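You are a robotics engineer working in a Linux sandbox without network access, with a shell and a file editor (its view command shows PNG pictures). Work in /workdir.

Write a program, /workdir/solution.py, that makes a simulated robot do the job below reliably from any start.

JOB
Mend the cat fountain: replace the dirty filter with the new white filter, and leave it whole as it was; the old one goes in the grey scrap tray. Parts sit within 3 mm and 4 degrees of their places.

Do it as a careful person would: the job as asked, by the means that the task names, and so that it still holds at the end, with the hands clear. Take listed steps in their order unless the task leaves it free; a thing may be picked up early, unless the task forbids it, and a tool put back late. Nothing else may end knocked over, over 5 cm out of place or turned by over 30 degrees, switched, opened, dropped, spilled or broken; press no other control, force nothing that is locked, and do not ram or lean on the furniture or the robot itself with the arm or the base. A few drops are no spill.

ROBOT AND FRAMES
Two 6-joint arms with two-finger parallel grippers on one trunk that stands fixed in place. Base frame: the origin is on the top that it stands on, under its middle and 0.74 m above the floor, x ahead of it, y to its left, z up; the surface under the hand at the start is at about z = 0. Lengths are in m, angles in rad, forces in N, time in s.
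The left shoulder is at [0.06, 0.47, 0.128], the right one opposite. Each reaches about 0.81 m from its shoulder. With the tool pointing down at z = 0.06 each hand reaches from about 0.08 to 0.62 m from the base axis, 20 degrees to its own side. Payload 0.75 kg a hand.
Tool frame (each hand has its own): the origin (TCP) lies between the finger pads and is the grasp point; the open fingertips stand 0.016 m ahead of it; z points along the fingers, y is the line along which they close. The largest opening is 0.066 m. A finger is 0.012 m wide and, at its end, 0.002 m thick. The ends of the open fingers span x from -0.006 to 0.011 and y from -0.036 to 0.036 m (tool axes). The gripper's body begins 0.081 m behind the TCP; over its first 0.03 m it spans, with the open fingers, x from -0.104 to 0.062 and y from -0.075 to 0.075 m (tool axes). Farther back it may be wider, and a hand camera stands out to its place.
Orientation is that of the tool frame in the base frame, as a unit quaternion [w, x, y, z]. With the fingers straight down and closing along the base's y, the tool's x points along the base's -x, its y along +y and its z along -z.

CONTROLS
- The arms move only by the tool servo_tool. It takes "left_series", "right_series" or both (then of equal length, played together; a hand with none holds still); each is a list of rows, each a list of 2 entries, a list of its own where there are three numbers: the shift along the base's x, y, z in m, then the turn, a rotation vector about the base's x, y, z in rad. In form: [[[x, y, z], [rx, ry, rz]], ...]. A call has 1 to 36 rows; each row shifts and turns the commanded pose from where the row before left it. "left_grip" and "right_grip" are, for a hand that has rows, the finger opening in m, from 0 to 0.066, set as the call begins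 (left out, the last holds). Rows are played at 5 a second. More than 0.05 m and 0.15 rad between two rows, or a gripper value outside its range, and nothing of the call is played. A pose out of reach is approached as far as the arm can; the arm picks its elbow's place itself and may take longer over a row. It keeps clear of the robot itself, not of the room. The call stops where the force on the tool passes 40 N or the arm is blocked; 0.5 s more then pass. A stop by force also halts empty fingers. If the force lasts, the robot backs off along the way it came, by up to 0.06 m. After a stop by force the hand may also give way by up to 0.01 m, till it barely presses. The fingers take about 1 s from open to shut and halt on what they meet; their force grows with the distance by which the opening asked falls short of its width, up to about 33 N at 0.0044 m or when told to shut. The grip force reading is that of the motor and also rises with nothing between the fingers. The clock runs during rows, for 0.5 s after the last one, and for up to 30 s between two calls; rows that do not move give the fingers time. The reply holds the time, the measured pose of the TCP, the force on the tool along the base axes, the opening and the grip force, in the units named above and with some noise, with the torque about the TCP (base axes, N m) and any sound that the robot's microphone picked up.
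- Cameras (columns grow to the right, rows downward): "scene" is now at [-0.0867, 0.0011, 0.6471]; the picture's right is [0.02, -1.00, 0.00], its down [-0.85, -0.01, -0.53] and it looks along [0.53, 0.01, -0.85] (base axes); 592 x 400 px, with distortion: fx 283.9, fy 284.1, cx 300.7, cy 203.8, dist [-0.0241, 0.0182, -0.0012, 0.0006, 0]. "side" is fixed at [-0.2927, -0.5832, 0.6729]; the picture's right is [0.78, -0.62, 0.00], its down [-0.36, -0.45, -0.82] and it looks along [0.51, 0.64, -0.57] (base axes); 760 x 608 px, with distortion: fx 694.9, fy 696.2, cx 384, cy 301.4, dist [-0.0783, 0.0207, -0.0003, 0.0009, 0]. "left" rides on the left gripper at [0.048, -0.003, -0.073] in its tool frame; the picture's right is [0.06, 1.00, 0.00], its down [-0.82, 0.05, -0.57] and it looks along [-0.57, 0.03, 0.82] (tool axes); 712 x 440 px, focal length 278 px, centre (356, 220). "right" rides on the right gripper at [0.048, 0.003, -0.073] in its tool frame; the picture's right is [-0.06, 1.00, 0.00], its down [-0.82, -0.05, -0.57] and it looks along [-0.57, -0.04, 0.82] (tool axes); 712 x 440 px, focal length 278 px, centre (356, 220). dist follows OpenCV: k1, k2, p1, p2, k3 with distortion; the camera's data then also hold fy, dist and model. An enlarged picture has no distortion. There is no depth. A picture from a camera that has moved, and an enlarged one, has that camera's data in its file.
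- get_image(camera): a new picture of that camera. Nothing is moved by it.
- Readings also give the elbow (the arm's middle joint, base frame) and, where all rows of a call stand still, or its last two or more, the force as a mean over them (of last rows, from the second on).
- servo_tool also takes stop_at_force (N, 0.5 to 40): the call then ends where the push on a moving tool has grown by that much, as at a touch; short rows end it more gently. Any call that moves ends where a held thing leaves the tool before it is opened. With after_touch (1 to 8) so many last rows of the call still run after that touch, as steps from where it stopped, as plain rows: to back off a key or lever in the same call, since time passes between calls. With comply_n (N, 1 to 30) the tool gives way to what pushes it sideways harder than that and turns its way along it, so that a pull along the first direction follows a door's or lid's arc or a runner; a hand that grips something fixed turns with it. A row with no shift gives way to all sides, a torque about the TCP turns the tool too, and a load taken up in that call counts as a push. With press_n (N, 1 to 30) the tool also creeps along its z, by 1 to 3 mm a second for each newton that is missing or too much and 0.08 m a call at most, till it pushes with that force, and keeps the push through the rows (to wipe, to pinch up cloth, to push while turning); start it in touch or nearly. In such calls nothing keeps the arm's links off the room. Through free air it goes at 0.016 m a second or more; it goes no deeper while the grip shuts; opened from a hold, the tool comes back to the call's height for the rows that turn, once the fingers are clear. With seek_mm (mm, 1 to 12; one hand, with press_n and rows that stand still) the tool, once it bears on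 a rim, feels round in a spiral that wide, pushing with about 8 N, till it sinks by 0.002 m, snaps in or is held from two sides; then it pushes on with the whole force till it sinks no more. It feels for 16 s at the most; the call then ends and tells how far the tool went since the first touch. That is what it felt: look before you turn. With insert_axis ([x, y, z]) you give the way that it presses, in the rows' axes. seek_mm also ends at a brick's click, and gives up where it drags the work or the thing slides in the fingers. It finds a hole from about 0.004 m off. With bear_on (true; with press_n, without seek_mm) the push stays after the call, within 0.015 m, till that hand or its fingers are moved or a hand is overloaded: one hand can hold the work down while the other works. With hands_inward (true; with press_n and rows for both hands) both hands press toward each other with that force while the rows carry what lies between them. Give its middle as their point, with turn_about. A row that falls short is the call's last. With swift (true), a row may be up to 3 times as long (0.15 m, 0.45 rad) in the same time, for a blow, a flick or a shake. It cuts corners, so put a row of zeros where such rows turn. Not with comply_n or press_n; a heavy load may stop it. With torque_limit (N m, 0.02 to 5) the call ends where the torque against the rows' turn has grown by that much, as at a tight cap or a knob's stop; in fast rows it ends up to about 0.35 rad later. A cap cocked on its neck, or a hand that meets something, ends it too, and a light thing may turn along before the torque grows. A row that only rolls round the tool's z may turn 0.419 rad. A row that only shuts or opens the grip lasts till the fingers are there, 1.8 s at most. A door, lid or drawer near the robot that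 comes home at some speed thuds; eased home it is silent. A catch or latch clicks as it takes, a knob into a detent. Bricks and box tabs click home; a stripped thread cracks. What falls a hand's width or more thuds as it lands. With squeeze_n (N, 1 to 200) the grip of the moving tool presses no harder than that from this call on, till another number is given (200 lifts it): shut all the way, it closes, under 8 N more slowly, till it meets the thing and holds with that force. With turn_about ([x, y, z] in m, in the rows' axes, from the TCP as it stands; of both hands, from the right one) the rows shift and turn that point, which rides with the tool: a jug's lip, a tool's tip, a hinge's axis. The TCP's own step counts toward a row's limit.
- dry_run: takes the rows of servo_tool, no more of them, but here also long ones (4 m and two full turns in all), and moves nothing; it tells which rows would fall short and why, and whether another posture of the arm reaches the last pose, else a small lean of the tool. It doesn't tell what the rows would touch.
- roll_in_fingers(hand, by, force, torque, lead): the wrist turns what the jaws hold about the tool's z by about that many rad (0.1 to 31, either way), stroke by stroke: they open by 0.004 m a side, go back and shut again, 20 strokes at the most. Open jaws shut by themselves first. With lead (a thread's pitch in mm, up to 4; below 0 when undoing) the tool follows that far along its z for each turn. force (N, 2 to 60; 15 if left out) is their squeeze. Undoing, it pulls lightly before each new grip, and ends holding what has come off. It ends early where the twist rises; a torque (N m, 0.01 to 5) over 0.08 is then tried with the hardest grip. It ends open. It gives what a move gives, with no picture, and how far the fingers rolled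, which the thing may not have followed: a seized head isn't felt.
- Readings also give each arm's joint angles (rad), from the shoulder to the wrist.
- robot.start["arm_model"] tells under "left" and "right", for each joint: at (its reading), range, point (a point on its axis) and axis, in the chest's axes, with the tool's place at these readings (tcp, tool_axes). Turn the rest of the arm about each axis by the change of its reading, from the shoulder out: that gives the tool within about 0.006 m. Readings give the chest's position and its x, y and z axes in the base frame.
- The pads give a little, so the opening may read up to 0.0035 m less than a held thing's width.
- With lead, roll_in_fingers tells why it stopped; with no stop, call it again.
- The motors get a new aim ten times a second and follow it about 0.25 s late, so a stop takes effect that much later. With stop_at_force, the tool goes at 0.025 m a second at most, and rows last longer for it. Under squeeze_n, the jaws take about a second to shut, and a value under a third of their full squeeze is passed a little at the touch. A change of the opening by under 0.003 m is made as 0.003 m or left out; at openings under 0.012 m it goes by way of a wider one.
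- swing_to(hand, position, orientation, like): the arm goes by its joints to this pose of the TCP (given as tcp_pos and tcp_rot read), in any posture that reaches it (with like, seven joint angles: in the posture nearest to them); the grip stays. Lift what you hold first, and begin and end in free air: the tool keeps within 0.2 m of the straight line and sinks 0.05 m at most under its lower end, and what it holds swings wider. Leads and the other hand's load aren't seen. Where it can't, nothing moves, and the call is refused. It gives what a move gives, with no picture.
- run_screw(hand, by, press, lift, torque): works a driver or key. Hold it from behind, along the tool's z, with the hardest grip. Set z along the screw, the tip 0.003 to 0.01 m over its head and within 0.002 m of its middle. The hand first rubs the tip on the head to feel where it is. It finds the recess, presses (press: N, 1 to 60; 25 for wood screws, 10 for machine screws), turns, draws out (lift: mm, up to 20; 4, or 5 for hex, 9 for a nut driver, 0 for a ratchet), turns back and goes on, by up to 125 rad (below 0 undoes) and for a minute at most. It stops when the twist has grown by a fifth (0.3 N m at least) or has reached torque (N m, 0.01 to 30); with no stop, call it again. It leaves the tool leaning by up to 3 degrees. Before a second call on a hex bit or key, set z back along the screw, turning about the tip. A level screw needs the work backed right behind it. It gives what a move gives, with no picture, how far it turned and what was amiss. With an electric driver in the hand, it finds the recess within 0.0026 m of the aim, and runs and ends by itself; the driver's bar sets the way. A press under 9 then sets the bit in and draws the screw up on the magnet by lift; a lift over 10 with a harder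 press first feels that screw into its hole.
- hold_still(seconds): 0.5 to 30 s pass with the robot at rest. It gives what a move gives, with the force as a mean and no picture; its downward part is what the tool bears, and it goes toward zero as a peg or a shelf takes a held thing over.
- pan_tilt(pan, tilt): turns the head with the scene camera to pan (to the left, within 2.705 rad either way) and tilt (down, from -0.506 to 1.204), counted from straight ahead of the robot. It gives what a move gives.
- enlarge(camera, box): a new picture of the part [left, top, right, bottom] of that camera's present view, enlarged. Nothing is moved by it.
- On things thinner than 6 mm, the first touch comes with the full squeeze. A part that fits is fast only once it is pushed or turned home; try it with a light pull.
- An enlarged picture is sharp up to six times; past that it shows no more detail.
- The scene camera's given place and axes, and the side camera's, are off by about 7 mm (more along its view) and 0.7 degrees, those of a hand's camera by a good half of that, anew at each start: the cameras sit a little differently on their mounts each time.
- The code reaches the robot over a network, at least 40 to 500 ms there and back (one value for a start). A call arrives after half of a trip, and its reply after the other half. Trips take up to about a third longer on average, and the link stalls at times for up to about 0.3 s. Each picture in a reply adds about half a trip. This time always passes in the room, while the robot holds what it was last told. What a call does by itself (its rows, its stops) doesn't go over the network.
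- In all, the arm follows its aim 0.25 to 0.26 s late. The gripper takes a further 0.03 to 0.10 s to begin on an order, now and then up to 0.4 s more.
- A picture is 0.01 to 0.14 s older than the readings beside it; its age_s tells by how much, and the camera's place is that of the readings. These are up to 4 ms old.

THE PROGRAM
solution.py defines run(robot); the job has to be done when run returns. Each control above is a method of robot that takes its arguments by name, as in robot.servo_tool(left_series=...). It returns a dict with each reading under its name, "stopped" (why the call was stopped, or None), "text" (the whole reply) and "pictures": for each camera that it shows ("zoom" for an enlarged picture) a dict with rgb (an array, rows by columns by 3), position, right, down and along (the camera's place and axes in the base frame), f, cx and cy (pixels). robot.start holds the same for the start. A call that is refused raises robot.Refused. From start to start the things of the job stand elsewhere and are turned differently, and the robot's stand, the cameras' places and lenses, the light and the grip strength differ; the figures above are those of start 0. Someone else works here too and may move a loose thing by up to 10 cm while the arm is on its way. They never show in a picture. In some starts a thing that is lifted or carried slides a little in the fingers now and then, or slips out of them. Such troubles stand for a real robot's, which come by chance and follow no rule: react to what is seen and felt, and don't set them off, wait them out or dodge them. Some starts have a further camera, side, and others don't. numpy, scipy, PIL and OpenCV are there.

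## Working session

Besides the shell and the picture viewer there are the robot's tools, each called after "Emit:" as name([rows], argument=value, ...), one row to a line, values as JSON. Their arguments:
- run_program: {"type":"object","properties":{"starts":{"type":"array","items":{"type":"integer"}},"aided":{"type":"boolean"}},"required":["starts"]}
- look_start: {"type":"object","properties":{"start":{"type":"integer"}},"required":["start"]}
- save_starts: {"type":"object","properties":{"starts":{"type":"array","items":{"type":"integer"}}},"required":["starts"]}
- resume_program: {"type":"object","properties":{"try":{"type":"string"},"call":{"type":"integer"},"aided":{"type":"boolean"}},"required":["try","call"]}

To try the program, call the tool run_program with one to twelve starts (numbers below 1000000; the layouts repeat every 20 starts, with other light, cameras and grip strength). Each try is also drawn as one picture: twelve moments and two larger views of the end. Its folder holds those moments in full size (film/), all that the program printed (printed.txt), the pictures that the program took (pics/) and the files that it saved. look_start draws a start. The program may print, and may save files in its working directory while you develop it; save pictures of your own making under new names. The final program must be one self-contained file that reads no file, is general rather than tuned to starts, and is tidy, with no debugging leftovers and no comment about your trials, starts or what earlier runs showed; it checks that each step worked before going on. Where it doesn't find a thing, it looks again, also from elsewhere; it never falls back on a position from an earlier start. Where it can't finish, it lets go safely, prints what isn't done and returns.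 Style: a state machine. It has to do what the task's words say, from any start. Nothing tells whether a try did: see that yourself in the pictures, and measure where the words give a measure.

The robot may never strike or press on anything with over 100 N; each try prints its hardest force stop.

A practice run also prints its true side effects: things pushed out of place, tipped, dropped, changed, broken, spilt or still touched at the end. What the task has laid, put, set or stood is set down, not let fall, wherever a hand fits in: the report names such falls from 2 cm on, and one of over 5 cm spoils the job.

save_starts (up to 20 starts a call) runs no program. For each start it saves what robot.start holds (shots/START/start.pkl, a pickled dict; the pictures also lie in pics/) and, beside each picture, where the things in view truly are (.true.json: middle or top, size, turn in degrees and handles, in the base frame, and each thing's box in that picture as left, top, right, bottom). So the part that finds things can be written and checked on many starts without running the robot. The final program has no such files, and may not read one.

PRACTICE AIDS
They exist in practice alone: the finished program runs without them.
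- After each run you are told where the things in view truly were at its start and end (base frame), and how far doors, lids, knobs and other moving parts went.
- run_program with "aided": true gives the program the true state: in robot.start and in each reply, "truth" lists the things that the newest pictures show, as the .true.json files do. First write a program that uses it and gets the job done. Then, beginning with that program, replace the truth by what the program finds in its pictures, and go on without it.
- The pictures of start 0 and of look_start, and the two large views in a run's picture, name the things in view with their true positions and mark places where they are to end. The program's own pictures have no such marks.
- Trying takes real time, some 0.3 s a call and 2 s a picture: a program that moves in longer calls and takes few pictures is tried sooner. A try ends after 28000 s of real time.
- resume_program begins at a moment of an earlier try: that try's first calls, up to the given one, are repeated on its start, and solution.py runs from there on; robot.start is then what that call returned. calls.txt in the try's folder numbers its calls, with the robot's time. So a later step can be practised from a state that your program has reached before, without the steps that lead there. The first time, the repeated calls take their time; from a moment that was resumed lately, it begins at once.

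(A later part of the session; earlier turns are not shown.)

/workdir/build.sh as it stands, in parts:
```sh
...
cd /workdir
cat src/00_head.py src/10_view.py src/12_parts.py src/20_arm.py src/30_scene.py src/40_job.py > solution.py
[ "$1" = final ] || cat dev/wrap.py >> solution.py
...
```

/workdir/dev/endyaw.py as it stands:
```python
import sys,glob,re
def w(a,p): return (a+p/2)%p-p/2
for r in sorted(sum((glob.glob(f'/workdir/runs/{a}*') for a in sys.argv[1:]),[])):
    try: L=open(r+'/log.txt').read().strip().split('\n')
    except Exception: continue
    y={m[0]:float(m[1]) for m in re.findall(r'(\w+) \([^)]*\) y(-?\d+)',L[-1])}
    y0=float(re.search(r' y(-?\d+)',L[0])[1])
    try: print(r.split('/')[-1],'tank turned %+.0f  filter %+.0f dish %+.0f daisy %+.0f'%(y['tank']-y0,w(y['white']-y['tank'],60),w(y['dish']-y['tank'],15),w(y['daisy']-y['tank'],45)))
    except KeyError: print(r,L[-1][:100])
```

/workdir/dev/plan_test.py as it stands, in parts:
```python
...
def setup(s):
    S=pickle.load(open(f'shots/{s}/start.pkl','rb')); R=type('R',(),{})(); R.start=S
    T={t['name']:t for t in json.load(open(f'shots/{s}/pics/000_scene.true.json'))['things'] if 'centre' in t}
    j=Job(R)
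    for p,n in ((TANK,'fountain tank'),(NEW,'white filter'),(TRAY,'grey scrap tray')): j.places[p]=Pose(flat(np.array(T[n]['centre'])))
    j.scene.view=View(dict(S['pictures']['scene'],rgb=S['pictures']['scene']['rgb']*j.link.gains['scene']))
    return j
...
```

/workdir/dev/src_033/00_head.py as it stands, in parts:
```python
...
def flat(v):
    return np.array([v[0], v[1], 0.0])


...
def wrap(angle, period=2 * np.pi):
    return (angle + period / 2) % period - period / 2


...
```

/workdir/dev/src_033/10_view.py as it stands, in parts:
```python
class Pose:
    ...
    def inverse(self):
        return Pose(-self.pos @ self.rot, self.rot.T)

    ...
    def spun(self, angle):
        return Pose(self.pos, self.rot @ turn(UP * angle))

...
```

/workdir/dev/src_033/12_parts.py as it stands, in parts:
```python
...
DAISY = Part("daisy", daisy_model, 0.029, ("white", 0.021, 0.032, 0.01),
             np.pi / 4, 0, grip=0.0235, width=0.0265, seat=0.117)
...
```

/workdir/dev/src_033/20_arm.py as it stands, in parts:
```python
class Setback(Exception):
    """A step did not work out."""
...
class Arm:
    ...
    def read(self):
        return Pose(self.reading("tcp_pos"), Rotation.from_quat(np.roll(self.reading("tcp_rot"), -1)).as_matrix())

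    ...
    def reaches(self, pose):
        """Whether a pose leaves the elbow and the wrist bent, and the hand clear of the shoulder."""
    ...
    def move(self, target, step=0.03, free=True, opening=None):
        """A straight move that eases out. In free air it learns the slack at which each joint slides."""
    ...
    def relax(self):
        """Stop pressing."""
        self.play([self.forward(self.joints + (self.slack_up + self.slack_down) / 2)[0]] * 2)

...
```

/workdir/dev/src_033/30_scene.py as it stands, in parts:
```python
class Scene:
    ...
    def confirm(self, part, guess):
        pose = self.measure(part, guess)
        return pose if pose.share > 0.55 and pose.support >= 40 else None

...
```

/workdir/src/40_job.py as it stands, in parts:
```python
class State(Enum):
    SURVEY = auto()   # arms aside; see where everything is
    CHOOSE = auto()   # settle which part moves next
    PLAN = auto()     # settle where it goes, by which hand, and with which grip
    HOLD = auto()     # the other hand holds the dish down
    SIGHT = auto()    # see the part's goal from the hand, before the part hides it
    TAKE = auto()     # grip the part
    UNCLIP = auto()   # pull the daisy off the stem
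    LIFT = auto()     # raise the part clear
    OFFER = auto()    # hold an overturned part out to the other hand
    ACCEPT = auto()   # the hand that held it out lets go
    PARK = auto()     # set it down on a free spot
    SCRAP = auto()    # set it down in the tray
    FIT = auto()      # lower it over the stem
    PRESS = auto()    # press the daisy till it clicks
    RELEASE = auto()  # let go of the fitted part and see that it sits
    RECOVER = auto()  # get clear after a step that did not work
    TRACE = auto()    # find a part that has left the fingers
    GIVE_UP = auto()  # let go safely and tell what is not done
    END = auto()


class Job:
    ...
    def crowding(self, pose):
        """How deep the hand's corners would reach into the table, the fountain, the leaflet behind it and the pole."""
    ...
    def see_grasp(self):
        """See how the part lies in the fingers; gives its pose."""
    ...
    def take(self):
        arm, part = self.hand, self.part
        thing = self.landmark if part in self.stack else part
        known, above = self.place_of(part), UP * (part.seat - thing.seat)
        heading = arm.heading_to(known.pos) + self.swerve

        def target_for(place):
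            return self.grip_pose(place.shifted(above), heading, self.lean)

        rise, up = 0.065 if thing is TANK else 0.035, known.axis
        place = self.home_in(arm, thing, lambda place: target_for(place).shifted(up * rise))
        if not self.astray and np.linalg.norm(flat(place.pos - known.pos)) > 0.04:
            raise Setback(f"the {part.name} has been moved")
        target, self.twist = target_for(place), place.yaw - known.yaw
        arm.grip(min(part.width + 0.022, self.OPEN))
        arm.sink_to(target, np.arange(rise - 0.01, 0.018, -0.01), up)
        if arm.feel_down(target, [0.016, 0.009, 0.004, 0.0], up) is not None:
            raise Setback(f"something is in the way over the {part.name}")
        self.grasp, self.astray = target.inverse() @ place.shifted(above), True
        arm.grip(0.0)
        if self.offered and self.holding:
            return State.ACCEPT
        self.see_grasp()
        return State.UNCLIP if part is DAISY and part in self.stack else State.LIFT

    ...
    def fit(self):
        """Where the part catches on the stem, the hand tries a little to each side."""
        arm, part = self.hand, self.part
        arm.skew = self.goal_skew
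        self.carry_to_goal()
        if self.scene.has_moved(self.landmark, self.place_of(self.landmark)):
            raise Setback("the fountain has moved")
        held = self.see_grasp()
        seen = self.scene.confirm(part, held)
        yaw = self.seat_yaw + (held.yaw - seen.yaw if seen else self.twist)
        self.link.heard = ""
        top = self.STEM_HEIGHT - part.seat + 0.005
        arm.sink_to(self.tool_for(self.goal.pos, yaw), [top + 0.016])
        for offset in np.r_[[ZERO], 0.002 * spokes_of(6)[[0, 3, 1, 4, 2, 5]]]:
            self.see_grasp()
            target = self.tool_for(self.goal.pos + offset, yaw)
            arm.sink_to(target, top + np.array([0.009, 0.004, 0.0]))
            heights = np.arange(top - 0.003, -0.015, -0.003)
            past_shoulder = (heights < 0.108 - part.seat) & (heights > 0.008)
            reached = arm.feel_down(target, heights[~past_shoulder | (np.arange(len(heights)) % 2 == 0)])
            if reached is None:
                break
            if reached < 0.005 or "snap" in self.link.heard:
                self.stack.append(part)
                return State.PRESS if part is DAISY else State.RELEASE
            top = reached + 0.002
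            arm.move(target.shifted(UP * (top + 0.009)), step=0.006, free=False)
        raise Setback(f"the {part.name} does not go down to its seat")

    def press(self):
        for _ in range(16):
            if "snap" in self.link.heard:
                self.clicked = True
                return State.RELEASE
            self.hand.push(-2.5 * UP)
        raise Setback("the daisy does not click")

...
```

```bash
cd /workdir; python3 - <<'EOF'
def sub(p,a,b):
    s=open(p).read(); assert s.count(a)==1,(p,a); open(p,'w').write(s.replace(a,b))
J='src/40_job.py'
sub(J,'''        if not self.astray and np.linalg.norm(flat(place.pos - known.pos)) > 0.04:
            raise Setback(f"the {part.name} has been moved")
        target, self.twist = target_for(place), place.yaw - known.yaw
''','''        target, self.twist = target_for(place), place.yaw - known.yaw
        moved = not self.astray and np.linalg.norm(flat(place.pos - known.pos)) > 0.04
        if moved and (self.crowding(target) or not arm.reaches(target)):
            raise Setback(f"the {part.name} has been moved and needs another grip")
''')
EOF
./build.sh >/dev/null; sed -i "s/j.places\[p\]=Pose(flat(np.array(T\[n\]\['centre'\])))/j.places[p]=Pose(flat(np.array(T[n]['centre'])),turn(UP*np.radians(T[n]['yaw'])))/; s/    j=Job(R)/    j=Job(R); j.yaws={p.seat:0.0 for p in (NEW,DISH,DAISY)}/" dev/plan_test.py
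python3 dev/plan_test.py plan | grep -v "^The f" | cut -c1-220
(timeout 500 python3 dev/moved_test.py 30 0 1 2 3 4 5 6 7 8 9 > /tmp/m0.txt 2>&1 &) ; timeout 500 python3 dev/moved_test.py 30 10 11 12 13 14 15 16 17 18 19 > /tmp/m1.txt 2>&1; sleep 20; cat /tmp/m0.txt /tmp/m1.txt | cut -c1-170 | head -50
```

```text
0 [0.24 0.07] daisy>P r15 [ 0.15 -0.1 ] | dish>P l15 [0.06 0.18] | dirty>S r15 | white>F l15 sw6 | dish>F l15 sw-5 | daisy>F r15 sw-4
1 [0.26 0.02] daisy>P r15 [ 0.14 -0.14] | dish>P l15 [0.1  0.16] | dirty>S r15 | white>F l15 sw-28 | dish>F l15 sw-2 | daisy>F r15 sw-13
2 [0.29 0.01] daisy>P r15 [ 0.15 -0.14] | dish>P l15 [0.12 0.15] | dirty>S r15 | white>F l15 sw14 | dish>F l15 sw-4 | daisy>F r15 sw0
3 [0.19 0.11] daisy>P l15 [ 0.31 -0.03] | dish>P l15 [0.42 0.48] | dirty>S r22 | white>F l15 sw27 | dish>F l15 sw-3 | daisy>F l15 sw2
4 [ 0.23 -0.  ] daisy>P r15 [ 0.09 -0.16] | dish>P l15 [0.11 0.17] | dirty>S r15 | white>F l15 sw-25 | dish>F l15 sw3 | daisy>F r15 sw-7
5 [ 0.31 -0.  ] daisy>P l15 [0.16 0.13] | dish>P r15 [ 0.14 -0.13] | dirty>S r15 | white>F l15 sw-18 | dish>F r15 sw2 | daisy>F l15 sw14
6 [0.26 0.09] daisy>P r22 [ 0.17 -0.08] | dish>P l15 [0.07 0.19] | dirty>S r22 | white>F l15 sw-27 | dish>F l15 sw-6 | daisy>F r22 sw-5
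7 [0.22 0.06] daisy>P l15 [0.3  0.26] | dish>P l15 [0.06 0.16] | dirty>S r15 | white>F l6 sw-1 | dish>F l15 sw-3 | daisy>F l15 sw9
8 [ 0.22 -0.11] daisy>P r22 [0.3  0.07] | dish>P r15 [ 0.06 -0.22] | dirty>S r15 | white>F l22 sw-25 | dish>F r15 sw1 | daisy>F r22 sw-5
9 [0.23 0.18] daisy>P l6 [0.19 0.  ] | dish>P l15 [0.35 0.5 ] | dirty>P l15 [0.31 0.02] | dirty>S r15 | white>F l15 sw-26 | dish>F l15 sw-5 | daisy>F l6 sw15
10 [ 0.24 -0.02] daisy>P l15 [0.13 0.15] | dish>P r15 [ 0.09 -0.17] | dirty>S r15 | white>F l15 sw21 | dish>F r15 sw-0 | daisy>F l15 sw-6
11 [ 0.23 -0.06] daisy>P l15 [0.15 0.12] | dish>P r15 [ 0.06 -0.19] | dirty>S r15 | white>F l15 sw-18 | dish>F r15 sw-2 | daisy>F l15 sw-6
12 [0.22 0.15] daisy>P l15 [0.06 0.23] | dish>P l15 [0.36 0.43] | dirty>P l6 [0.34 0.02] | dirty>S r15 | white>F l6 sw28 | dish>F l15 sw7 | daisy>F l15 sw-15
13 [0.21 0.09] daisy>P r15 [ 0.17 -0.11] | dish>P l15 [0.06 0.22] | dirty>S r15 | white>F l15 sw-12 | dish>F l15 sw1 | daisy>F r15 sw10
14 [0.26 0.06] daisy>P r15 [ 0.16 -0.1 ] | dish>P l15 [0.08 0.15] | dirty>S r15 | white>F l15 sw7 | dish>F l15 sw-5 | daisy>F r15 sw-3
15 [0.26 0.05] daisy>P r15 [ 0.16 -0.13] | dish>P l15 [0.08 0.17] | dirty>S r15 | white>F l15 sw-11 | dish>F l15 sw0 | daisy>F r15 sw4
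16 [0.19 0.07] daisy>P r15 [ 0.15 -0.11] | dish>P l15 [0.06 0.22] | dirty>S r15 | white>F l15 sw5 | dish>F l15 sw2 | daisy>F r15 sw15
17 [0.26 0.02] daisy>P r15 [ 0.14 -0.14] | dish>P l15 [0.09 0.17] | dirty>S r15 | white>F l15 sw-3 | dish>F l15 sw6 | daisy>F r15 sw-20
18 [ 0.28 -0.  ] daisy>P r15 [ 0.14 -0.14] | dish>P l15 [0.13 0.14] | dirty>S r15 | white>F l15 sw14 | dish>F l15 sw0 | daisy>F r15 sw-10
19 [ 0.25 -0.08] daisy>P l15 [0.31 0.11] | dish>P r15 [ 0.06 -0.18] | dirty>S r15 | white>F l15 sw7 | dish>F r15 sw-5 | daisy>F l15 sw20
3 daisy [0.34 0.06] tank [0.19 0.11] ok crowd 0.015 daisy>P l15 sw0 [ 0.31 -0.03] | daisy>F l15 sw2
4 daisy [ 0.04 -0.08] tank [ 0.23 -0.  ] ok crowd 0.041 daisy>P r38 sw30 [0.08 0.17] | daisy>F l15 sw-21
6 daisy [ 0.11 -0.01] tank [0.26 0.09] ok crowd 0.041 daisy>P r38 sw45 [0.08 0.18] | daisy>F l15 sw22
7 white filter [0.07 0.33] tank [0.22 0.06] the white filter is ou crowd 0.000 
9 daisy [0.1  0.04] tank [0.23 0.18] ok crowd 0.022 daisy>P r-14 sw-90 [ 0.07 -0.18] | daisy>F l38 sw-15
{'ok': 929, 'picks1': 856, 'crowd': np.int64(4), 'picks2': 73, 'the white filter is ou': 1, 'picks0': 1}
12 white filter [0.14 0.35] tank [0.22 0.15] the white filter is ou crowd 0.000 
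12 white filter [0.17 0.39] tank [0.22 0.15] the white filter is ou crowd 0.000 
12 white filter [0.18 0.39] tank [0.22 0.15] the white filter is ou crowd 0.000 
14 daisy [ 0.1  -0.03] tank [0.26 0.06] ok crowd 0.041 daisy>P r38 sw45 [0.08 0.17] | daisy>F l15 sw-21
16 daisy [ 0.1  -0.03] tank [0.19 0.07] ok crowd 0.056 daisy>P r-14 sw-105 [ 0.06 -0.18] | daisy>F r15 sw1
{'ok': 927, 'picks1': 867, 'crowd': np.int64(4), 'picks2': 60, 'the white filter is ou': 3, 'picks0': 3}
```

```bash
cd /workdir; sed -n '/FIT white/,/SURVEY white/p' runs/033_start104/log.txt | head -40 | cut -c1-150; for s in 30 27 210 36; do echo == $s; for p in white dish daisy; do sed -n "/\] FIT $p/,/\] SURVEY $p/p" runs/033_start$s/log.txt | grep -oE "^\[[^]]*\] [A-Z]+|(white|dish|daisy) \([^)]*\) y-?[0-9]+|tank \([^)]*\) y-?[0-9]+" | sed -E 's/\[[^]]*\] //; s/tank \([^)]*\) y/T/; s/[a-z]+ \([^)]*\) y//' | uniq | tr '\n' ' '; echo; done; done
```

```text
[436s #222] FIT white filter left lean 15 swerve -25 open 0.0279 white (326.0 197.0 162.5) y-99 t1
    #224 fit48 scene tank d0.03 sh 0.72 n 134 at (231.4 4.3 -2.9) yaw 172 tilt 0.6 vsguess (2.7 -0.2 -2.9) err (1.4 8.3 -3.4) 0.4s
    #225 fit49 hand white d0.012 sh 0.86 n 127 at (236.4 4.2 158.5) yaw 22 tilt 1.1 vsguess (0.1 -0.0 -0.0) err (8.4 11.2 -6.0) 0.8s
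    #226 fit50 scene white d0.03 sh 0.94 n 143 at (225.2 -0.2 165.3) yaw 23 tilt 0.9 vsguess (-11.2 -4.3 6.8) err (-2.8 6.8 0.8) 0.1s
    #227 sunk left off (0.7 -1.8 0.6) ang [-0.8 -0.5  0. ] white (231.0 -5.0 147.5) y-97 t1 | tank (230.0 -4.0 0.5) y-98 t0
    #228 fit51 hand white d0.012 sh 0.84 n 131 at (239.8 5.7 141.8) yaw 21 tilt 0.8 vsguess (-0.1 0.3 -0.6) err (8.8 10.7 -5.7) 0.8s
    #231 sunk left off (-0.3 -0.1 1.2) ang [-0.2  0.1 -0.3] white (230.0 -4.0 133.5) y-98 t0 | tank (230.0 -4.0 0.5) y-98 t0
        step #232 z 157.6 off (-1.3 -0.1 -1.1) F [-0.7, 0.6, 1.4] white (229.0 -4.0 127.5) y-97 t0
        step #233 z 154.6 off (-1.2 0.0 -0.0) F [-1.6, 2.5, -0.8] white (229.0 -4.0 125.5) y-97 t0
        step #234 z 151.6 off (-1.2 0.6 -1.6) F [0.6, -0.6, 2.3] white (229.0 -3.0 121.5) y-98 t0
        step #235 z 148.6 off (-0.9 -0.4 1.2) F [-0.9, 2.0, 1.1] white (230.0 -4.0 120.5) y-98 t0
        step #236 z 145.6 off (-1.0 0.6 -1.9) F [-0.6, -1.0, 2.2] white (229.0 -3.0 114.5) y-98 t0
        step #237 z 142.6 off (-1.0 0.8 -0.3) F [-2.7, 5.9, -1.8] white (230.0 -3.0 113.5) y-98 t0
        step #238 z 139.6 off (0.2 -1.3 2.3) F [-1.6, 6.9, -0.8] white (231.0 -5.0 112.5) y-97 t1
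        step #239 z 133.6 off (-0.6 0.9 -2.5) F [0.7, 3.6, -1.5] white (230.0 -3.0 101.5) y-94 t2
        step #240 z 127.6 off (-0.3 -0.4 0.1) F [-2.4, 4.4, 0.8] white (230.0 -5.0 98.5) y-94 t2
        step #241 z 121.6 off (-0.7 1.1 -2.0) F [1.1, -3.4, 2.7] white (230.0 -3.0 90.5) y-94 t2
        step #242 z 115.6 off (-0.7 1.1 3.5) F [0.6, -0.2, 1.0] white (230.0 -3.0 89.5) y-94 t2
        step #243 z 109.6 off (-0.8 1.2 -1.0) F [-0.3, 1.1, 1.3] white (230.0 -3.0 79.5) y-94 t2
        step #244 z 103.6 off (-0.7 0.5 2.3) F [-0.8, 7.6, 3.0] white (230.0 -4.0 77.5) y-94 t2
        step #245 z 97.6 off (-1.2 1.2 0.3) F [0.1, -2.7, 3.2] white (230.0 -3.0 68.5) y-94 t2
        step #246 z 91.6 off (-0.6 0.6 3.4) F [-2.4, 5.4, 3.5] white (230.0 -4.0 66.5) y-93 t2
        step #247 z 88.6 off (0.0 -0.6 4.7) F [-3.6, 9.2, 3.8] white (231.0 -5.0 64.5) y-94 t2
        step #248 z 85.6 off (0.0 0.6 1.5) F [1.9, -5.0, 3.5] white (231.0 -4.0 58.5) y-93 t1
        step #249 z 82.6 off (-0.1 0.2 1.7) F [-2.5, 6.0, 0.9] white (230.0 -4.0 55.5) y-94 t2
        step #250 z 79.6 off (-0.3 0.1 4.5) F [0.5, 0.9, 2.7] white (230.0 -4.0 55.5) y-93 t1
        step #251 z 76.6 off (-1.1 0.0 5.8) F [0.9, -0.3, 15.0] white (230.0 -5.0 53.5) y-93 t0
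    #251 feel left reached -0.2 off (-1.1 0.0 -0.2) F [0.9, -0.3, 15.0] white (230.0 -5.0 53.5) y-93 t0 | tank (231.0 -5.0 0.5) y-98 t0
[490s #251] RELEASE white filter left lean 15 swerve -25 open 0.0271 white (230.0 -5.0 53.5) y-93 t0
    #256 fit52 hand white d0.01 sh 0.84 n 157 at (238.2 6.8 47.2) yaw 26 tilt 0.3 vsguess (0.2 -0.3 -0.2) err (8.2 11.8 -6.3) 0.7s
[497s #256] SURVEY white filter left lean 15 swerve -25 open 0.0659 white (230.0 -5.0 53.5) y-93 t0
== 30
FIT -88 -136 T-76 -137 T-76 -137 -138 -137 -138 T-76 RELEASE -138 SURVEY -139 
FIT -64 -91 T-76 -91 T-76 -91 -90 -91 -90 T-76 RELEASE -90 SURVEY -90 
FIT -85 -74 T-76 -74 T-76 -74 -75 -74 -75 T-76 PRESS -75 -90 T-76 -75 -90 T-76 -75 -90 T-76 -75 -90 T-76 RELEASE -75 SURVEY -75 
== 27
FIT -78 T-78 -78 T-78 -78 -77 -78 -77 -78 -77 T-78 RELEASE -77 SURVEY -77 
FIT -99 -78 T-78 -78 T-78 -78 T-78 RELEASE -78 SURVEY -78 
FIT -51 -80 T-78 -81 T-78 -81 -80 T-78 PRESS -80 -78 T-78 -80 -78 T-78 -81 -78 T-78 -81 -78 T-78 -81 -78 T-78 -81 -78 T-78 RELEASE -81 SURVEY -81 
== 210
FIT -87 -134 T-75 -135 T-75 -135 -136 -135 -136 T-75 RELEASE -136 SURVEY -137 
FIT -61 -74 T-75 -74 T-75 -74 -73 -74 T-75 RELEASE -74 SURVEY -74 
FIT -83 -72 T-75 -72 T-75 -72 T-75 PRESS -72 -73 -74 T-75 -73 -74 T-75 -72 -74 T-75 -72 -74 T-75 -72 -74 T-75 -72 -74 T-75 -72 -74 T-75 -72 -74 T-75 RELEASE -72 SURVEY -72 
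== 36
FIT -74 -103 T-104 -103 T-104 -104 -103 -102 T-104 RELEASE -102 SURVEY -102 
FIT -120 -104 T-104 -104 T-104 -104 T-104 RELEASE -104 SURVEY -104 
FIT -103 -104 T-104 -104 T-104 -104 T-104 PRESS -104 T-104 -104 T-104 -104 T-104 -104 T-104 -104 T-104 -104 T-104 -104 T-104 RELEASE -104 SURVEY -104 
```

```bash
cd /workdir; python3 - <<'EOF'
def sub(p,a,b):
    s=open(p).read(); assert s.count(a)==1,(p,a); open(p,'w').write(s.replace(a,b))
J='src/40_job.py'
sub(J,'''    PRESS = auto()    # press''','''    ALIGN = auto()    # turn it back on its seat if it has turned in the fingers
    PRESS = auto()    # press''')
sub(J,'''        seen = self.scene.confirm(part, held)
        yaw = self.seat_yaw + (held.yaw - seen.yaw if seen else self.twist)
''','''        if seen := self.scene.confirm(part, held):
            self.twist = held.yaw - seen.yaw
        yaw = self.seat_yaw + self.twist
''')
sub(J,"State.PRESS if part is DAISY else State.RELEASE","State.PRESS if part is DAISY else State.ALIGN")
sub(J,'''    def press(self):''','''    def align(self):
        self.hand.relax()
        held = self.see_grasp()
        error = wrap(self.seat_yaw + self.twist - held.yaw, self.part.period)
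        if abs(error) > 0.04:
            self.hand.move(held.spun(error) @ self.grasp.inverse(), free=False)
        return State.RELEASE

    def press(self):''')
EOF
./build.sh
```

```text
1556 solution.py
```

Emit:
run_program(starts=[208,104,40,41,42,43,44,45,46,47,48,49], aided=true)

```text
start 208: the program ran to its end; ended at 711 s after 492 calls; force stops 0; side effects: none; picture: runs/034_start208/film.png
truly, at the start (base frame, m): fountain tank middle [0.216, -0.113, 0.064], turned -85.0 degrees; white filter middle [0.142, 0.1, 0.016], turned -112.0 degrees; teal dish middle [0.216, -0.113, 0.098], turned -85.0 degrees; daisy spout middle [0.216, -0.113, 0.131], turned -85.0 degrees; scrap top [0.286, -0.392, 0.004], turned -90.0 degrees; grey scrap tray middle [0.286, -0.392, 0.018], turned -90.0 degrees; leaflet middle [0.508, -0.087, 0.133], turned -85.0 degrees
truly, at the end (base frame, m): fountain tank middle [0.216, -0.113, 0.064], turned -85.0 degrees; white filter middle [0.216, -0.113, 0.069], turned -86.0 degrees; teal dish middle [0.216, -0.113, 0.098], turned -168.0 degrees; daisy spout middle [0.216, -0.113, 0.131], turned -87.0 degrees; dirty filter middle [0.288, -0.394, 0.02], turned -139.0 degrees; scrap top [0.286, -0.392, 0.004], turned -90.0 degrees; grey scrap tray middle [0.286, -0.392, 0.018], turned -90.0 degrees
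ALIGN: the white filter does not show in the fingers
The fountain is whole with the white filter in it, and the dirty one is in the scrap tray.

start 104: the program ran to its end; ended at 908 s after 457 calls; force stops 0; side effects: none; picture: runs/034_start104/film.png
truly, at the start (base frame, m): fountain tank middle [0.23, -0.004, 0.064], turned -98.0 degrees; white filter middle [0.323, 0.201, 0.016], turned -98.0 degrees; teal dish middle [0.23, -0.004, 0.098], turned -98.0 degrees; daisy spout middle [0.23, -0.004, 0.131], turned -98.0 degrees; scrap top [0.25, -0.286, 0.004], turned -90.0 degrees; grey scrap tray middle [0.25, -0.286, 0.018], turned -90.0 degrees; leaflet middle [0.521, -0.044, 0.133], turned -98.0 degrees
truly, at the end (base frame, m): fountain tank middle [0.23, -0.004, 0.064], turned -98.0 degrees; white filter middle [0.23, -0.004, 0.069], turned -96.0 degrees; teal dish middle [0.231, -0.005, 0.098], turned -96.0 degrees; daisy spout middle [0.23, -0.004, 0.131], turned -97.0 degrees; dirty filter middle [0.252, -0.286, 0.02], turned -119.0 degrees; scrap top [0.25, -0.286, 0.004], turned -90.0 degrees; grey scrap tray middle [0.25, -0.286, 0.018], turned -90.0 degrees
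LIFT: the right arm stopped in row 9 (right hand): the held thing left the tool; the commanded pose is now the measured one
LIFT: the right arm stopped in row 13 (right hand): the held thing left the tool; the commanded pose is now the measured one
The fountain is whole with the white filter in it, and the dirty one is in the scrap tray.

start 40: the program ran to its end; ended at 629 s after 379 calls; force stops 0; side effects: none; picture: runs/034_start40/film.png
truly, at the start (base frame, m): fountain tank middle [0.243, 0.066, 0.064], turned -91.0 degrees; white filter middle [0.285, 0.266, 0.016], turned -62.0 degrees; teal dish middle [0.243, 0.066, 0.098], turned -91.0 degrees; daisy spout middle [0.243, 0.066, 0.131], turned -91.0 degrees; scrap top [0.286, -0.25, 0.004], turned -90.0 degrees; leaflet middle [0.536, 0.062, 0.133], turned -91.0 degrees; grey scrap tray middle [0.286, -0.25, 0.018], turned -90.0 degrees
truly, at the end (base frame, m): fountain tank middle [0.243, 0.065, 0.064], turned -91.0 degrees; white filter middle [0.242, 0.066, 0.069], turned -90.0 degrees; teal dish middle [0.243, 0.065, 0.098], turned -91.0 degrees; daisy spout middle [0.243, 0.065, 0.131], turned -93.0 degrees; dirty filter middle [0.283, -0.246, 0.02], turned -114.0 degrees; scrap top [0.286, -0.25, 0.004], turned -90.0 degrees; grey scrap tray middle [0.286, -0.25, 0.018], turned -90.0 degrees
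The fountain is whole with the white filter in it, and the dirty one is in the scrap tray.

start 41: the program ran to its end; ended at 634 s after 385 calls; force stops 0; side effects: none; picture: runs/034_start41/film.png
truly, at the start (base frame, m): fountain tank middle [0.264, 0.022, 0.064], turned -86.0 degrees; white filter middle [0.267, 0.262, 0.016], turned -94.0 degrees; teal dish middle [0.264, 0.022, 0.098], turned -86.0 degrees; daisy spout middle [0.264, 0.022, 0.131], turned -86.0 degrees; scrap top [0.321, -0.286, 0.004], turned -90.0 degrees; grey scrap tray middle [0.321, -0.286, 0.018], turned -90.0 degrees; leaflet middle [0.557, 0.041, 0.133], turned -86.0 degrees
truly, at the end (base frame, m): fountain tank middle [0.263, 0.021, 0.064], turned -87.0 degrees; white filter middle [0.264, 0.021, 0.069], turned -87.0 degrees; teal dish middle [0.264, 0.021, 0.098], turned -71.0 degrees; daisy spout middle [0.263, 0.021, 0.131], turned -88.0 degrees; dirty filter middle [0.32, -0.281, 0.02], turned -119.0 degrees; scrap top [0.321, -0.286, 0.004], turned -90.0 degrees; grey scrap tray middle [0.321, -0.286, 0.018], turned -90.0 degrees
The fountain is whole with the white filter in it, and the dirty one is in the scrap tray.

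start 42: the program ran to its end; ended at 564 s after 383 calls; force stops 0; side effects: none; picture: runs/034_start42/film.png
truly, at the start (base frame, m): fountain tank middle [0.286, 0.013, 0.064], turned -100.0 degrees; white filter middle [0.286, 0.26, 0.016], turned -125.0 degrees; teal dish middle [0.286, 0.013, 0.098], turned -100.0 degrees; daisy spout middle [0.286, 0.013, 0.131], turned -100.0 degrees; scrap top [0.321, -0.286, 0.004], turned -90.0 degrees; grey scrap tray middle [0.321, -0.286, 0.018], turned -90.0 degrees; leaflet middle [0.575, -0.04, 0.133], turned -100.0 degrees
truly, at the end (base frame, m): fountain tank middle [0.286, 0.012, 0.064], turned -100.0 degrees; white filter middle [0.286, 0.012, 0.069], turned -161.0 degrees; teal dish middle [0.286, 0.012, 0.098], turned -101.0 degrees; daisy spout middle [0.286, 0.012, 0.131], turned -100.0 degrees; dirty filter middle [0.323, -0.286, 0.02], turned -129.0 degrees; scrap top [0.321, -0.286, 0.004], turned -90.0 degrees; grey scrap tray middle [0.321, -0.286, 0.018], turned -90.0 degrees
The fountain is whole with the white filter in it, and the dirty one is in the scrap tray.

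start 43: the program ran to its end; ended at 539 s after 379 calls; force stops 0; side effects: none; picture: runs/034_start43/film.png
truly, at the start (base frame, m): fountain tank middle [0.187, 0.108, 0.064], turned -99.0 degrees; white filter middle [0.288, 0.334, 0.016], turned -92.0 degrees; teal dish middle [0.187, 0.108, 0.098], turned -99.0 degrees; daisy spout middle [0.187, 0.108, 0.131], turned -99.0 degrees; scrap top [0.25, -0.215, 0.004], turned -90.0 degrees; grey scrap tray middle [0.25, -0.215, 0.018], turned -90.0 degrees; leaflet middle [0.477, 0.06, 0.133], turned -99.0 degrees
truly, at the end (base frame, m): fountain tank middle [0.187, 0.108, 0.064], turned -99.0 degrees; white filter middle [0.188, 0.108, 0.069], turned -158.0 degrees; teal dish middle [0.188, 0.108, 0.098], turned -100.0 degrees; daisy spout middle [0.187, 0.108, 0.131], turned -143.0 degrees; dirty filter middle [0.251, -0.212, 0.02], turned -123.0 degrees; scrap top [0.251, -0.215, 0.004], turned -90.0 degrees; grey scrap tray middle [0.251, -0.215, 0.018], turned -90.0 degrees
The fountain is whole with the white filter in it, and the dirty one is in the scrap tray.

start 44: the program ran to its end; ended at 716 s after 387 calls; force stops 0; side effects: none; picture: runs/034_start44/film.png
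truly, at the start (base frame, m): fountain tank middle [0.23, -0.004, 0.064], turned -98.0 degrees; white filter middle [0.323, 0.201, 0.016], turned -98.0 degrees; teal dish middle [0.23, -0.004, 0.098], turned -98.0 degrees; daisy spout middle [0.23, -0.004, 0.131], turned -98.0 degrees; scrap top [0.25, -0.286, 0.004], turned -90.0 degrees; leaflet middle [0.521, -0.044, 0.133], turned -98.0 degrees; grey scrap tray middle [0.25, -0.286, 0.018], turned -90.0 degrees
truly, at the end (base frame, m): fountain tank middle [0.23, -0.005, 0.064], turned -98.0 degrees; white filter middle [0.231, -0.005, 0.069], turned -97.0 degrees; teal dish middle [0.231, -0.004, 0.098], turned -98.0 degrees; daisy spout middle [0.23, -0.005, 0.131], turned -97.0 degrees; dirty filter middle [0.251, -0.285, 0.02], turned -123.0 degrees; scrap top [0.25, -0.286, 0.004], turned -90.0 degrees; grey scrap tray middle [0.25, -0.286, 0.018], turned -90.0 degrees
The fountain is whole with the white filter in it, and the dirty one is in the scrap tray.

start 45: the program ran to its end; ended at 736 s after 422 calls; force stops 0; side effects: none; picture: runs/034_start45/film.png
truly, at the start (base frame, m): fountain tank middle [0.312, -0.001, 0.064], turned -92.0 degrees; white filter middle [0.283, 0.241, 0.016], turned -94.0 degrees; teal dish middle [0.312, -0.001, 0.098], turned -92.0 degrees; daisy spout middle [0.312, -0.001, 0.131], turned -92.0 degrees; scrap top [0.321, -0.286, 0.004], turned -90.0 degrees; grey scrap tray middle [0.321, -0.286, 0.018], turned -90.0 degrees; leaflet middle [0.605, -0.014, 0.133], turned -92.0 degrees
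truly, at the end (base frame, m): fountain tank middle [0.31, -0.003, 0.064], turned -92.0 degrees; white filter middle [0.31, -0.004, 0.069], turned -93.0 degrees; teal dish middle [0.31, -0.003, 0.098], turned -79.0 degrees; daisy spout middle [0.31, -0.003, 0.131], turned -92.0 degrees; dirty filter middle [0.322, -0.285, 0.02], turned -124.0 degrees; scrap top [0.321, -0.286, 0.004], turned -90.0 degrees; grey scrap tray middle [0.321, -0.286, 0.018], turned -90.0 degrees
LIFT: the right arm stopped in row 6 (right hand): the held thing left the tool; the commanded pose is now the measured one
The fountain is whole with the white filter in it, and the dirty one is in the scrap tray.

start 46: the program ran to its end; ended at 632 s after 389 calls; force stops 0; side effects: none; picture: runs/034_start46/film.png
truly, at the start (base frame, m): fountain tank middle [0.257, 0.085, 0.064], turned -89.0 degrees; white filter middle [0.33, 0.322, 0.016], turned -82.0 degrees; teal dish middle [0.257, 0.085, 0.098], turned -89.0 degrees; daisy spout middle [0.257, 0.085, 0.131], turned -89.0 degrees; scrap top [0.321, -0.215, 0.004], turned -90.0 degrees; leaflet middle [0.55, 0.092, 0.133], turned -89.0 degrees; grey scrap tray middle [0.321, -0.215, 0.018], turned -90.0 degrees
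truly, at the end (base frame, m): fountain tank middle [0.257, 0.085, 0.064], turned -89.0 degrees; white filter middle [0.256, 0.085, 0.069], turned -88.0 degrees; teal dish middle [0.257, 0.084, 0.098], turned -89.0 degrees; daisy spout middle [0.257, 0.085, 0.131], turned -89.0 degrees; dirty filter middle [0.323, -0.216, 0.02], turned -114.0 degrees; scrap top [0.321, -0.215, 0.004], turned -90.0 degrees; grey scrap tray middle [0.321, -0.215, 0.018], turned -90.0 degrees
The fountain is whole with the white filter in it, and the dirty one is in the scrap tray.

start 47: the program ran to its end; ended at 540 s after 379 calls; force stops 0; side effects: none; picture: runs/034_start47/film.png
truly, at the start (base frame, m): fountain tank middle [0.22, 0.06, 0.064], turned -81.0 degrees; white filter middle [0.15, 0.297, 0.016], turned -76.0 degrees; teal dish middle [0.22, 0.06, 0.098], turned -81.0 degrees; daisy spout middle [0.22, 0.06, 0.131], turned -81.0 degrees; scrap top [0.25, -0.215, 0.004], turned -90.0 degrees; leaflet middle [0.51, 0.107, 0.133], turned -81.0 degrees; grey scrap tray middle [0.25, -0.215, 0.018], turned -90.0 degrees
truly, at the end (base frame, m): fountain tank middle [0.221, 0.061, 0.064], turned -80.0 degrees; white filter middle [0.222, 0.061, 0.069], turned -80.0 degrees; teal dish middle [0.222, 0.061, 0.098], turned -79.0 degrees; daisy spout middle [0.221, 0.061, 0.131], turned -82.0 degrees; dirty filter middle [0.252, -0.211, 0.02], turned -104.0 degrees; scrap top [0.25, -0.215, 0.004], turned -90.0 degrees; grey scrap tray middle [0.25, -0.215, 0.018], turned -90.0 degrees; leaflet middle [0.51, 0.107, 0.133], turned -81.0 degrees
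The fountain is whole with the white filter in it, and the dirty one is in the scrap tray.

start 48: the program ran to its end; ended at 559 s after 388 calls; force stops 0; side effects: none; picture: runs/034_start48/film.png
truly, at the start (base frame, m): fountain tank middle [0.216, -0.113, 0.064], turned -85.0 degrees; white filter middle [0.142, 0.1, 0.016], turned -112.0 degrees; teal dish middle [0.216, -0.113, 0.098], turned -85.0 degrees; daisy spout middle [0.216, -0.113, 0.131], turned -85.0 degrees; scrap top [0.286, -0.392, 0.004], turned -90.0 degrees; grey scrap tray middle [0.286, -0.392, 0.018], turned -90.0 degrees; leaflet middle [0.508, -0.087, 0.133], turned -85.0 degrees
truly, at the end (base frame, m): fountain tank middle [0.216, -0.113, 0.064], turned -85.0 degrees; white filter middle [0.216, -0.113, 0.069], turned -84.0 degrees; teal dish middle [0.216, -0.113, 0.098], turned -85.0 degrees; daisy spout middle [0.216, -0.113, 0.131], turned -86.0 degrees; dirty filter middle [0.29, -0.393, 0.02], turned -136.0 degrees; scrap top [0.286, -0.392, 0.004], turned -90.0 degrees; grey scrap tray middle [0.286, -0.392, 0.018], turned -90.0 degrees
The fountain is whole with the white filter in it, and the dirty one is in the scrap tray.

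start 49: the program ran to its end; ended at 785 s after 537 calls; force stops 1, the hardest at 40 N; side effects: none; picture: runs/034_start49/film.png
truly, at the start (base frame, m): fountain tank middle [0.226, 0.179, 0.064], turned -91.0 degrees; white filter middle [0.276, 0.326, 0.016], turned -90.0 degrees; teal dish middle [0.226, 0.179, 0.098], turned -91.0 degrees; daisy spout middle [0.226, 0.179, 0.131], turned -91.0 degrees; scrap top [0.286, -0.179, 0.004], turned -90.0 degrees; leaflet middle [0.52, 0.175, 0.133], turned -91.0 degrees; grey scrap tray middle [0.286, -0.179, 0.018], turned -90.0 degrees
truly, at the end (base frame, m): fountain tank middle [0.226, 0.18, 0.064], turned -89.0 degrees; white filter middle [0.226, 0.18, 0.069], turned -89.0 degrees; teal dish middle [0.226, 0.179, 0.098], turned -89.0 degrees; daisy spout middle [0.226, 0.18, 0.131], turned -90.0 degrees; dirty filter middle [0.286, -0.178, 0.02], turned -119.0 degrees; scrap top [0.286, -0.179, 0.004], turned -90.0 degrees; grey scrap tray middle [0.286, -0.179, 0.018], turned -90.0 degrees; leaflet middle [0.52, 0.175, 0.133], turned -91.0 degrees
ALIGN: the left arm stopped in row 2 (left hand): the force on the tool passed its limit at 40 N (the readings are from after the stop); the commanded pose is now the measured one
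The fountain is whole with the white filter in it, and the dirty one is in the scrap tray.
```

```bash
cd /workdir; python3 dev/endyaw.py 034_; echo; grep -B12 -A12 "^ALIGN" runs/034_start49/log.txt | cut -c1-175; echo; grep -B5 -A3 "^ALIGN" runs/034_start208/log.txt | cut -c1-175; grep -E "^\[|fit[0-9]+ (hand|scene) dish|feel" runs/034_start208/log.txt | sed -n '/SIGHT dish/,/PLAN daisy/p' | cut -c1-175 | head -40; grep -A2 "\] ALIGN" runs/034_start*/log.txt | grep -c "step"
```

```text
034_start104 tank turned +0  filter +2 dish +2 daisy +1
034_start208 tank turned +0  filter -1 dish +7 daisy -2
034_start40 tank turned +0  filter +1 dish +0 daisy -2
034_start41 tank turned -1  filter +0 dish +1 daisy -1
034_start42 tank turned +0  filter -1 dish -1 daisy +0
034_start43 tank turned +0  filter +1 dish -1 daisy +1
034_start44 tank turned +0  filter +1 dish +0 daisy +1
034_start45 tank turned +0  filter -1 dish -2 daisy +0
034_start46 tank turned +0  filter +1 dish +0 daisy +0
034_start47 tank turned +1  filter +0 dish +1 daisy -2
034_start48 tank turned +0  filter +1 dish +0 daisy -1
034_start49 tank turned +2  filter +0 dish +0 daisy -1

        step #354 z 142.7 off (-0.6 -0.4 0.5) F [0.2, 0.1, 2.6] dish (226.0 180.0 114.0) y-91 t0
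        step #355 z 139.7 off (-0.6 -0.3 0.4) F [-0.1, 0.8, 1.5] dish (226.0 180.0 111.0) y-90 t0
        step #356 z 133.7 off (0.2 -0.3 0.5) F [-0.5, -0.6, 2.6] dish (226.0 180.0 105.0) y-90 t0
        step #357 z 127.7 off (-0.0 -0.4 0.7) F [0.2, -0.4, 2.5] dish (226.0 180.0 99.0) y-91 t0
        step #358 z 121.7 off (-0.1 0.1 -0.1) F [-0.8, -0.3, 0.6] dish (226.0 180.0 92.0) y-91 t0
        step #359 z 115.7 off (-0.0 0.4 -0.3) F [-0.4, 1.1, 0.2] dish (226.0 180.0 86.0) y-91 t0
        step #360 z 112.7 off (-0.1 0.3 -0.2) F [1.4, 0.2, 2.7] dish (226.0 180.0 83.0) y-91 t0
        step #361 z 109.7 off (-0.8 0.4 0.4) F [1.9, -0.6, 2.5] dish (226.0 180.0 81.0) y-90 t0
        step #362 z 106.7 off (-0.7 -0.2 2.9) F [-1.6, 2.3, 15.6] dish (226.0 180.0 81.0) y-90 t0
    #362 feel left reached -0.1 off (-0.7 -0.2 -0.1) F [-1.6, 2.3, 15.6] dish (226.0 180.0 81.0) y-90 t0 | tank (226.0 180.0 0.5) y-90 t0
[534s #362] ALIGN dish left lean 15 swerve 2 open 0.032 dish (226.0 180.0 81.0) y-90 t0
    #363 STOPPED stopped in row 2 (left hand): the force on the tool passed its limit at 40 N (the readings are from after the stop); the commanded pose is now the measured on
ALIGN: the left arm stopped in row 2 (left hand): the force on the tool passed its limit at 40 N (the readings are from after the stop); the commanded pose is now the measured
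[535s #363] RECOVER dish left lean 15 swerve 2 open 0.033 dish (226.0 179.0 82.0) y-104 t1
[542s #367] SURVEY dish left lean 15 swerve 2 open 0.066 dish (226.0 180.0 81.0) y-104 t0
[549s #370] TRACE dish left lean 15 swerve 2 open 0.066 dish (226.0 180.0 81.0) y-104 t0
    #371 fit80 ASLANT dish mid (234.6 171.5 94.0) sh 0.94 n 286 at (231.3 169.6 84.8) axis [-0.0082  0.0065  0.9999] tilt 0.6 dish (226.0 180.0 81.0) y-104 t0 0.9s
    #371 SIGHTING scene dish sh 0.94 over False mid (235.1 171.7 92.9) tilt 1 true (226.0 180.0 98.0) t0
[549s #371] PLAN dish left lean 15 swerve 2 open 0.066 dish (226.0 180.0 81.0) y-104 t0
[549s #371] TAKE dish left lean 15 swerve 0 open 0.066 dish (226.0 180.0 81.0) y-104 t0
    #374 fit81 hand dish d0.07 sh 1.00 n 278 at (232.3 185.8 76.3) yaw -179 tilt 0.2 vsguess (-2.3 14.3 -4.7) err (6.3 5.8 -4.7) 0.1s
    #377 sunk left off (-0.8 -0.0 1.4) ang [-0.  -0.  -0.1] dish (226.0 180.0 81.0) y-104 t0 | tank (226.0 180.0 0.5) y-89 t0
    #378 fit82 hand dish d0.015 sh 0.98 n 195 at (231.5 186.0 76.8) yaw -179 tilt 0.1 vsguess (-0.6 0.5 0.5) err (5.5 6.0 -4.2) 0.0s
    #380 sunk left off (0.8 0.6 -0.2) ang [ 0.1 -0.   0. ] dish (226.0 180.0 81.0) y-104 t0 | tank (226.0 180.0 0.5) y-89 t0
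        step #381 z 127.1 off (0.1 0.3 -0.1) F [1.3, 0.7, 3.0] dish (226.0 180.0 81.0) y-104 t0

        step #247 z 80.3 off (-0.2 -0.0 3.2) F [-0.1, -0.4, 7.3] white (217.0 -114.0 53.5) y-85 t0
        step #248 z 77.3 off (-0.3 -0.1 6.2) F [-0.5, 0.0, 14.0] white (217.0 -114.0 53.5) y-85 t0
    #248 feel left reached 0.2 off (-0.3 -0.1 0.2) F [-0.5, 0.0, 14.0] white (217.0 -114.0 53.5) y-85 t0 | tank (216.0 -113.0 0.5) y-85 t0
[357s #248] ALIGN white filter left lean 22 swerve -25 open 0.0283 white (217.0 -114.0 53.5) y-85 t0
    #250 fit52 hand white d0.012 sh 0.00 n 0 at (211.6 -123.1 51.5) yaw 37 tilt 0.1 vsguess (-0.1 0.2 0.3) err (-5.4 -9.1 -2.0) 0.8s
ALIGN: the white filter does not show in the fingers
[358s #250] RECOVER white filter left lean 22 swerve -25 open 0.0283 white (217.0 -114.0 53.5) y-85 t0
[364s #254] SURVEY white filter left lean 22 swerve -25 open 0.0659 white (217.0 -113.0 53.5) y-85 t0
[374s #257] TRACE white filter left lean 22 swerve -25 open 0.0659 white (217.0 -113.0 53.5) y-85 t0
[548s #377] SIGHT dish right lean 15 swerve -3 open 0.0657 dish (62.0 -223.0 0.0) y-148 t0
[561s #383] TAKE dish right lean 15 swerve -3 open 0.0657 dish (62.0 -223.0 0.0) y-148 t0
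    #387 fit85 hand dish d0.07 sh 0.99 n 250 at (62.1 -215.5 -0.2) yaw -148 tilt 0.2 vsguess (-0.5 -1.4 -0.2) err (0.1 7.5 -0.2) 0.0s
    #391 fit86 hand dish d0.015 sh 1.00 n 197 at (60.0 -215.8 -0.2) yaw -147 tilt 0.4 vsguess (-2.6 -0.5 -0.1) err (-2.0 7.2 -0.2) 0.0s
    #397 feel right reached None off (0.1 -0.8 0.3) F [-0.3, 0.5, 4.2] dish (62.0 -223.0 0.0) y-148 t0 | tank (216.0 -113.0 0.5) y-85 t0
    #399 fit87 hand dish d0.012 sh 1.00 n 159 at (62.1 -216.2 -0.2) yaw -147 tilt 0.4 vsguess (1.6 0.3 0.8) err (-2.9 7.8 -0.2) 0.0s
[583s #399] LIFT dish right lean 15 swerve -3 open 0.0328 dish (65.0 -224.0 0.0) y-148 t0
    #401 fit88 hand dish d0.012 sh 0.98 n 156 at (61.2 -216.3 159.0) yaw -147 tilt 1.0 vsguess (-0.1 0.1 -0.2) err (2.2 7.7 -0.0) 0.0s
[588s #401] FIT dish right lean 15 swerve -3 open 0.0328 dish (59.0 -224.0 159.0) y-146 t1
    #404 fit90 hand dish d0.012 sh 0.96 n 148 at (215.8 -105.7 152.2) yaw -168 tilt 0.6 vsguess (0.1 0.4 0.1) err (0.8 5.3 -0.8) 0.0s
    #405 fit91 scene dish d0.03 sh 0.93 n 203 at (218.6 -104.9 141.4) yaw -167 tilt 0.1 vsguess (2.8 0.7 -10.8) err (3.6 6.1 -11.6) 0.4s
    #407 fit92 hand dish d0.012 sh 0.95 n 149 at (217.0 -107.3 145.6) yaw -169 tilt 0.3 vsguess (-0.3 0.2 0.1) err (-0.0 6.7 -0.4) 0.0s
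    #424 feel right reached -0.1 off (-0.4 0.9 -0.1) F [-1.6, -1.2, 11.6] dish (217.0 -113.0 81.0) y-168 t0 | tank (216.0 -113.0 0.5) y-85 t0
[616s #424] ALIGN dish right lean 15 swerve -3 open 0.0325 dish (217.0 -113.0 81.0) y-168 t0
    #426 fit93 hand dish d0.012 sh 0.97 n 154 at (215.4 -107.1 80.1) yaw -168 tilt 0.3 vsguess (0.3 -0.4 -0.3) err (-0.6 5.9 -0.9) 0.0s
[616s #426] RELEASE dish right lean 15 swerve -3 open 0.0325 dish (216.0 -113.0 81.0) y-168 t0
    #431 fit94 hand dish d0.01 sh 0.97 n 192 at (216.1 -107.3 79.9) yaw -168 tilt 0.4 vsguess (0.7 -0.2 -0.2) err (0.1 5.7 -1.1) 0.0s
[622s #431] SURVEY dish right lean 15 swerve -3 open 0.0655 dish (216.0 -113.0 81.0) y-168 t0
    #435 fit95 scene dish d0.03 sh 0.94 n 287 at (220.1 -106.7 68.9) yaw 177 tilt 0.2 vsguess (6.9 -1.8 -12.1) err (4.1 6.3 -12.1) 0.1s
[629s #438] CHOOSE dish right lean 15 swerve -3 open 0.0655 dish (216.0 -113.0 81.0) y-168 t0
[629s #438] PLAN daisy right lean 15 swerve -3 open 0.0655 daisy (294.0 76.0 0.0) y-85 t0
2
```

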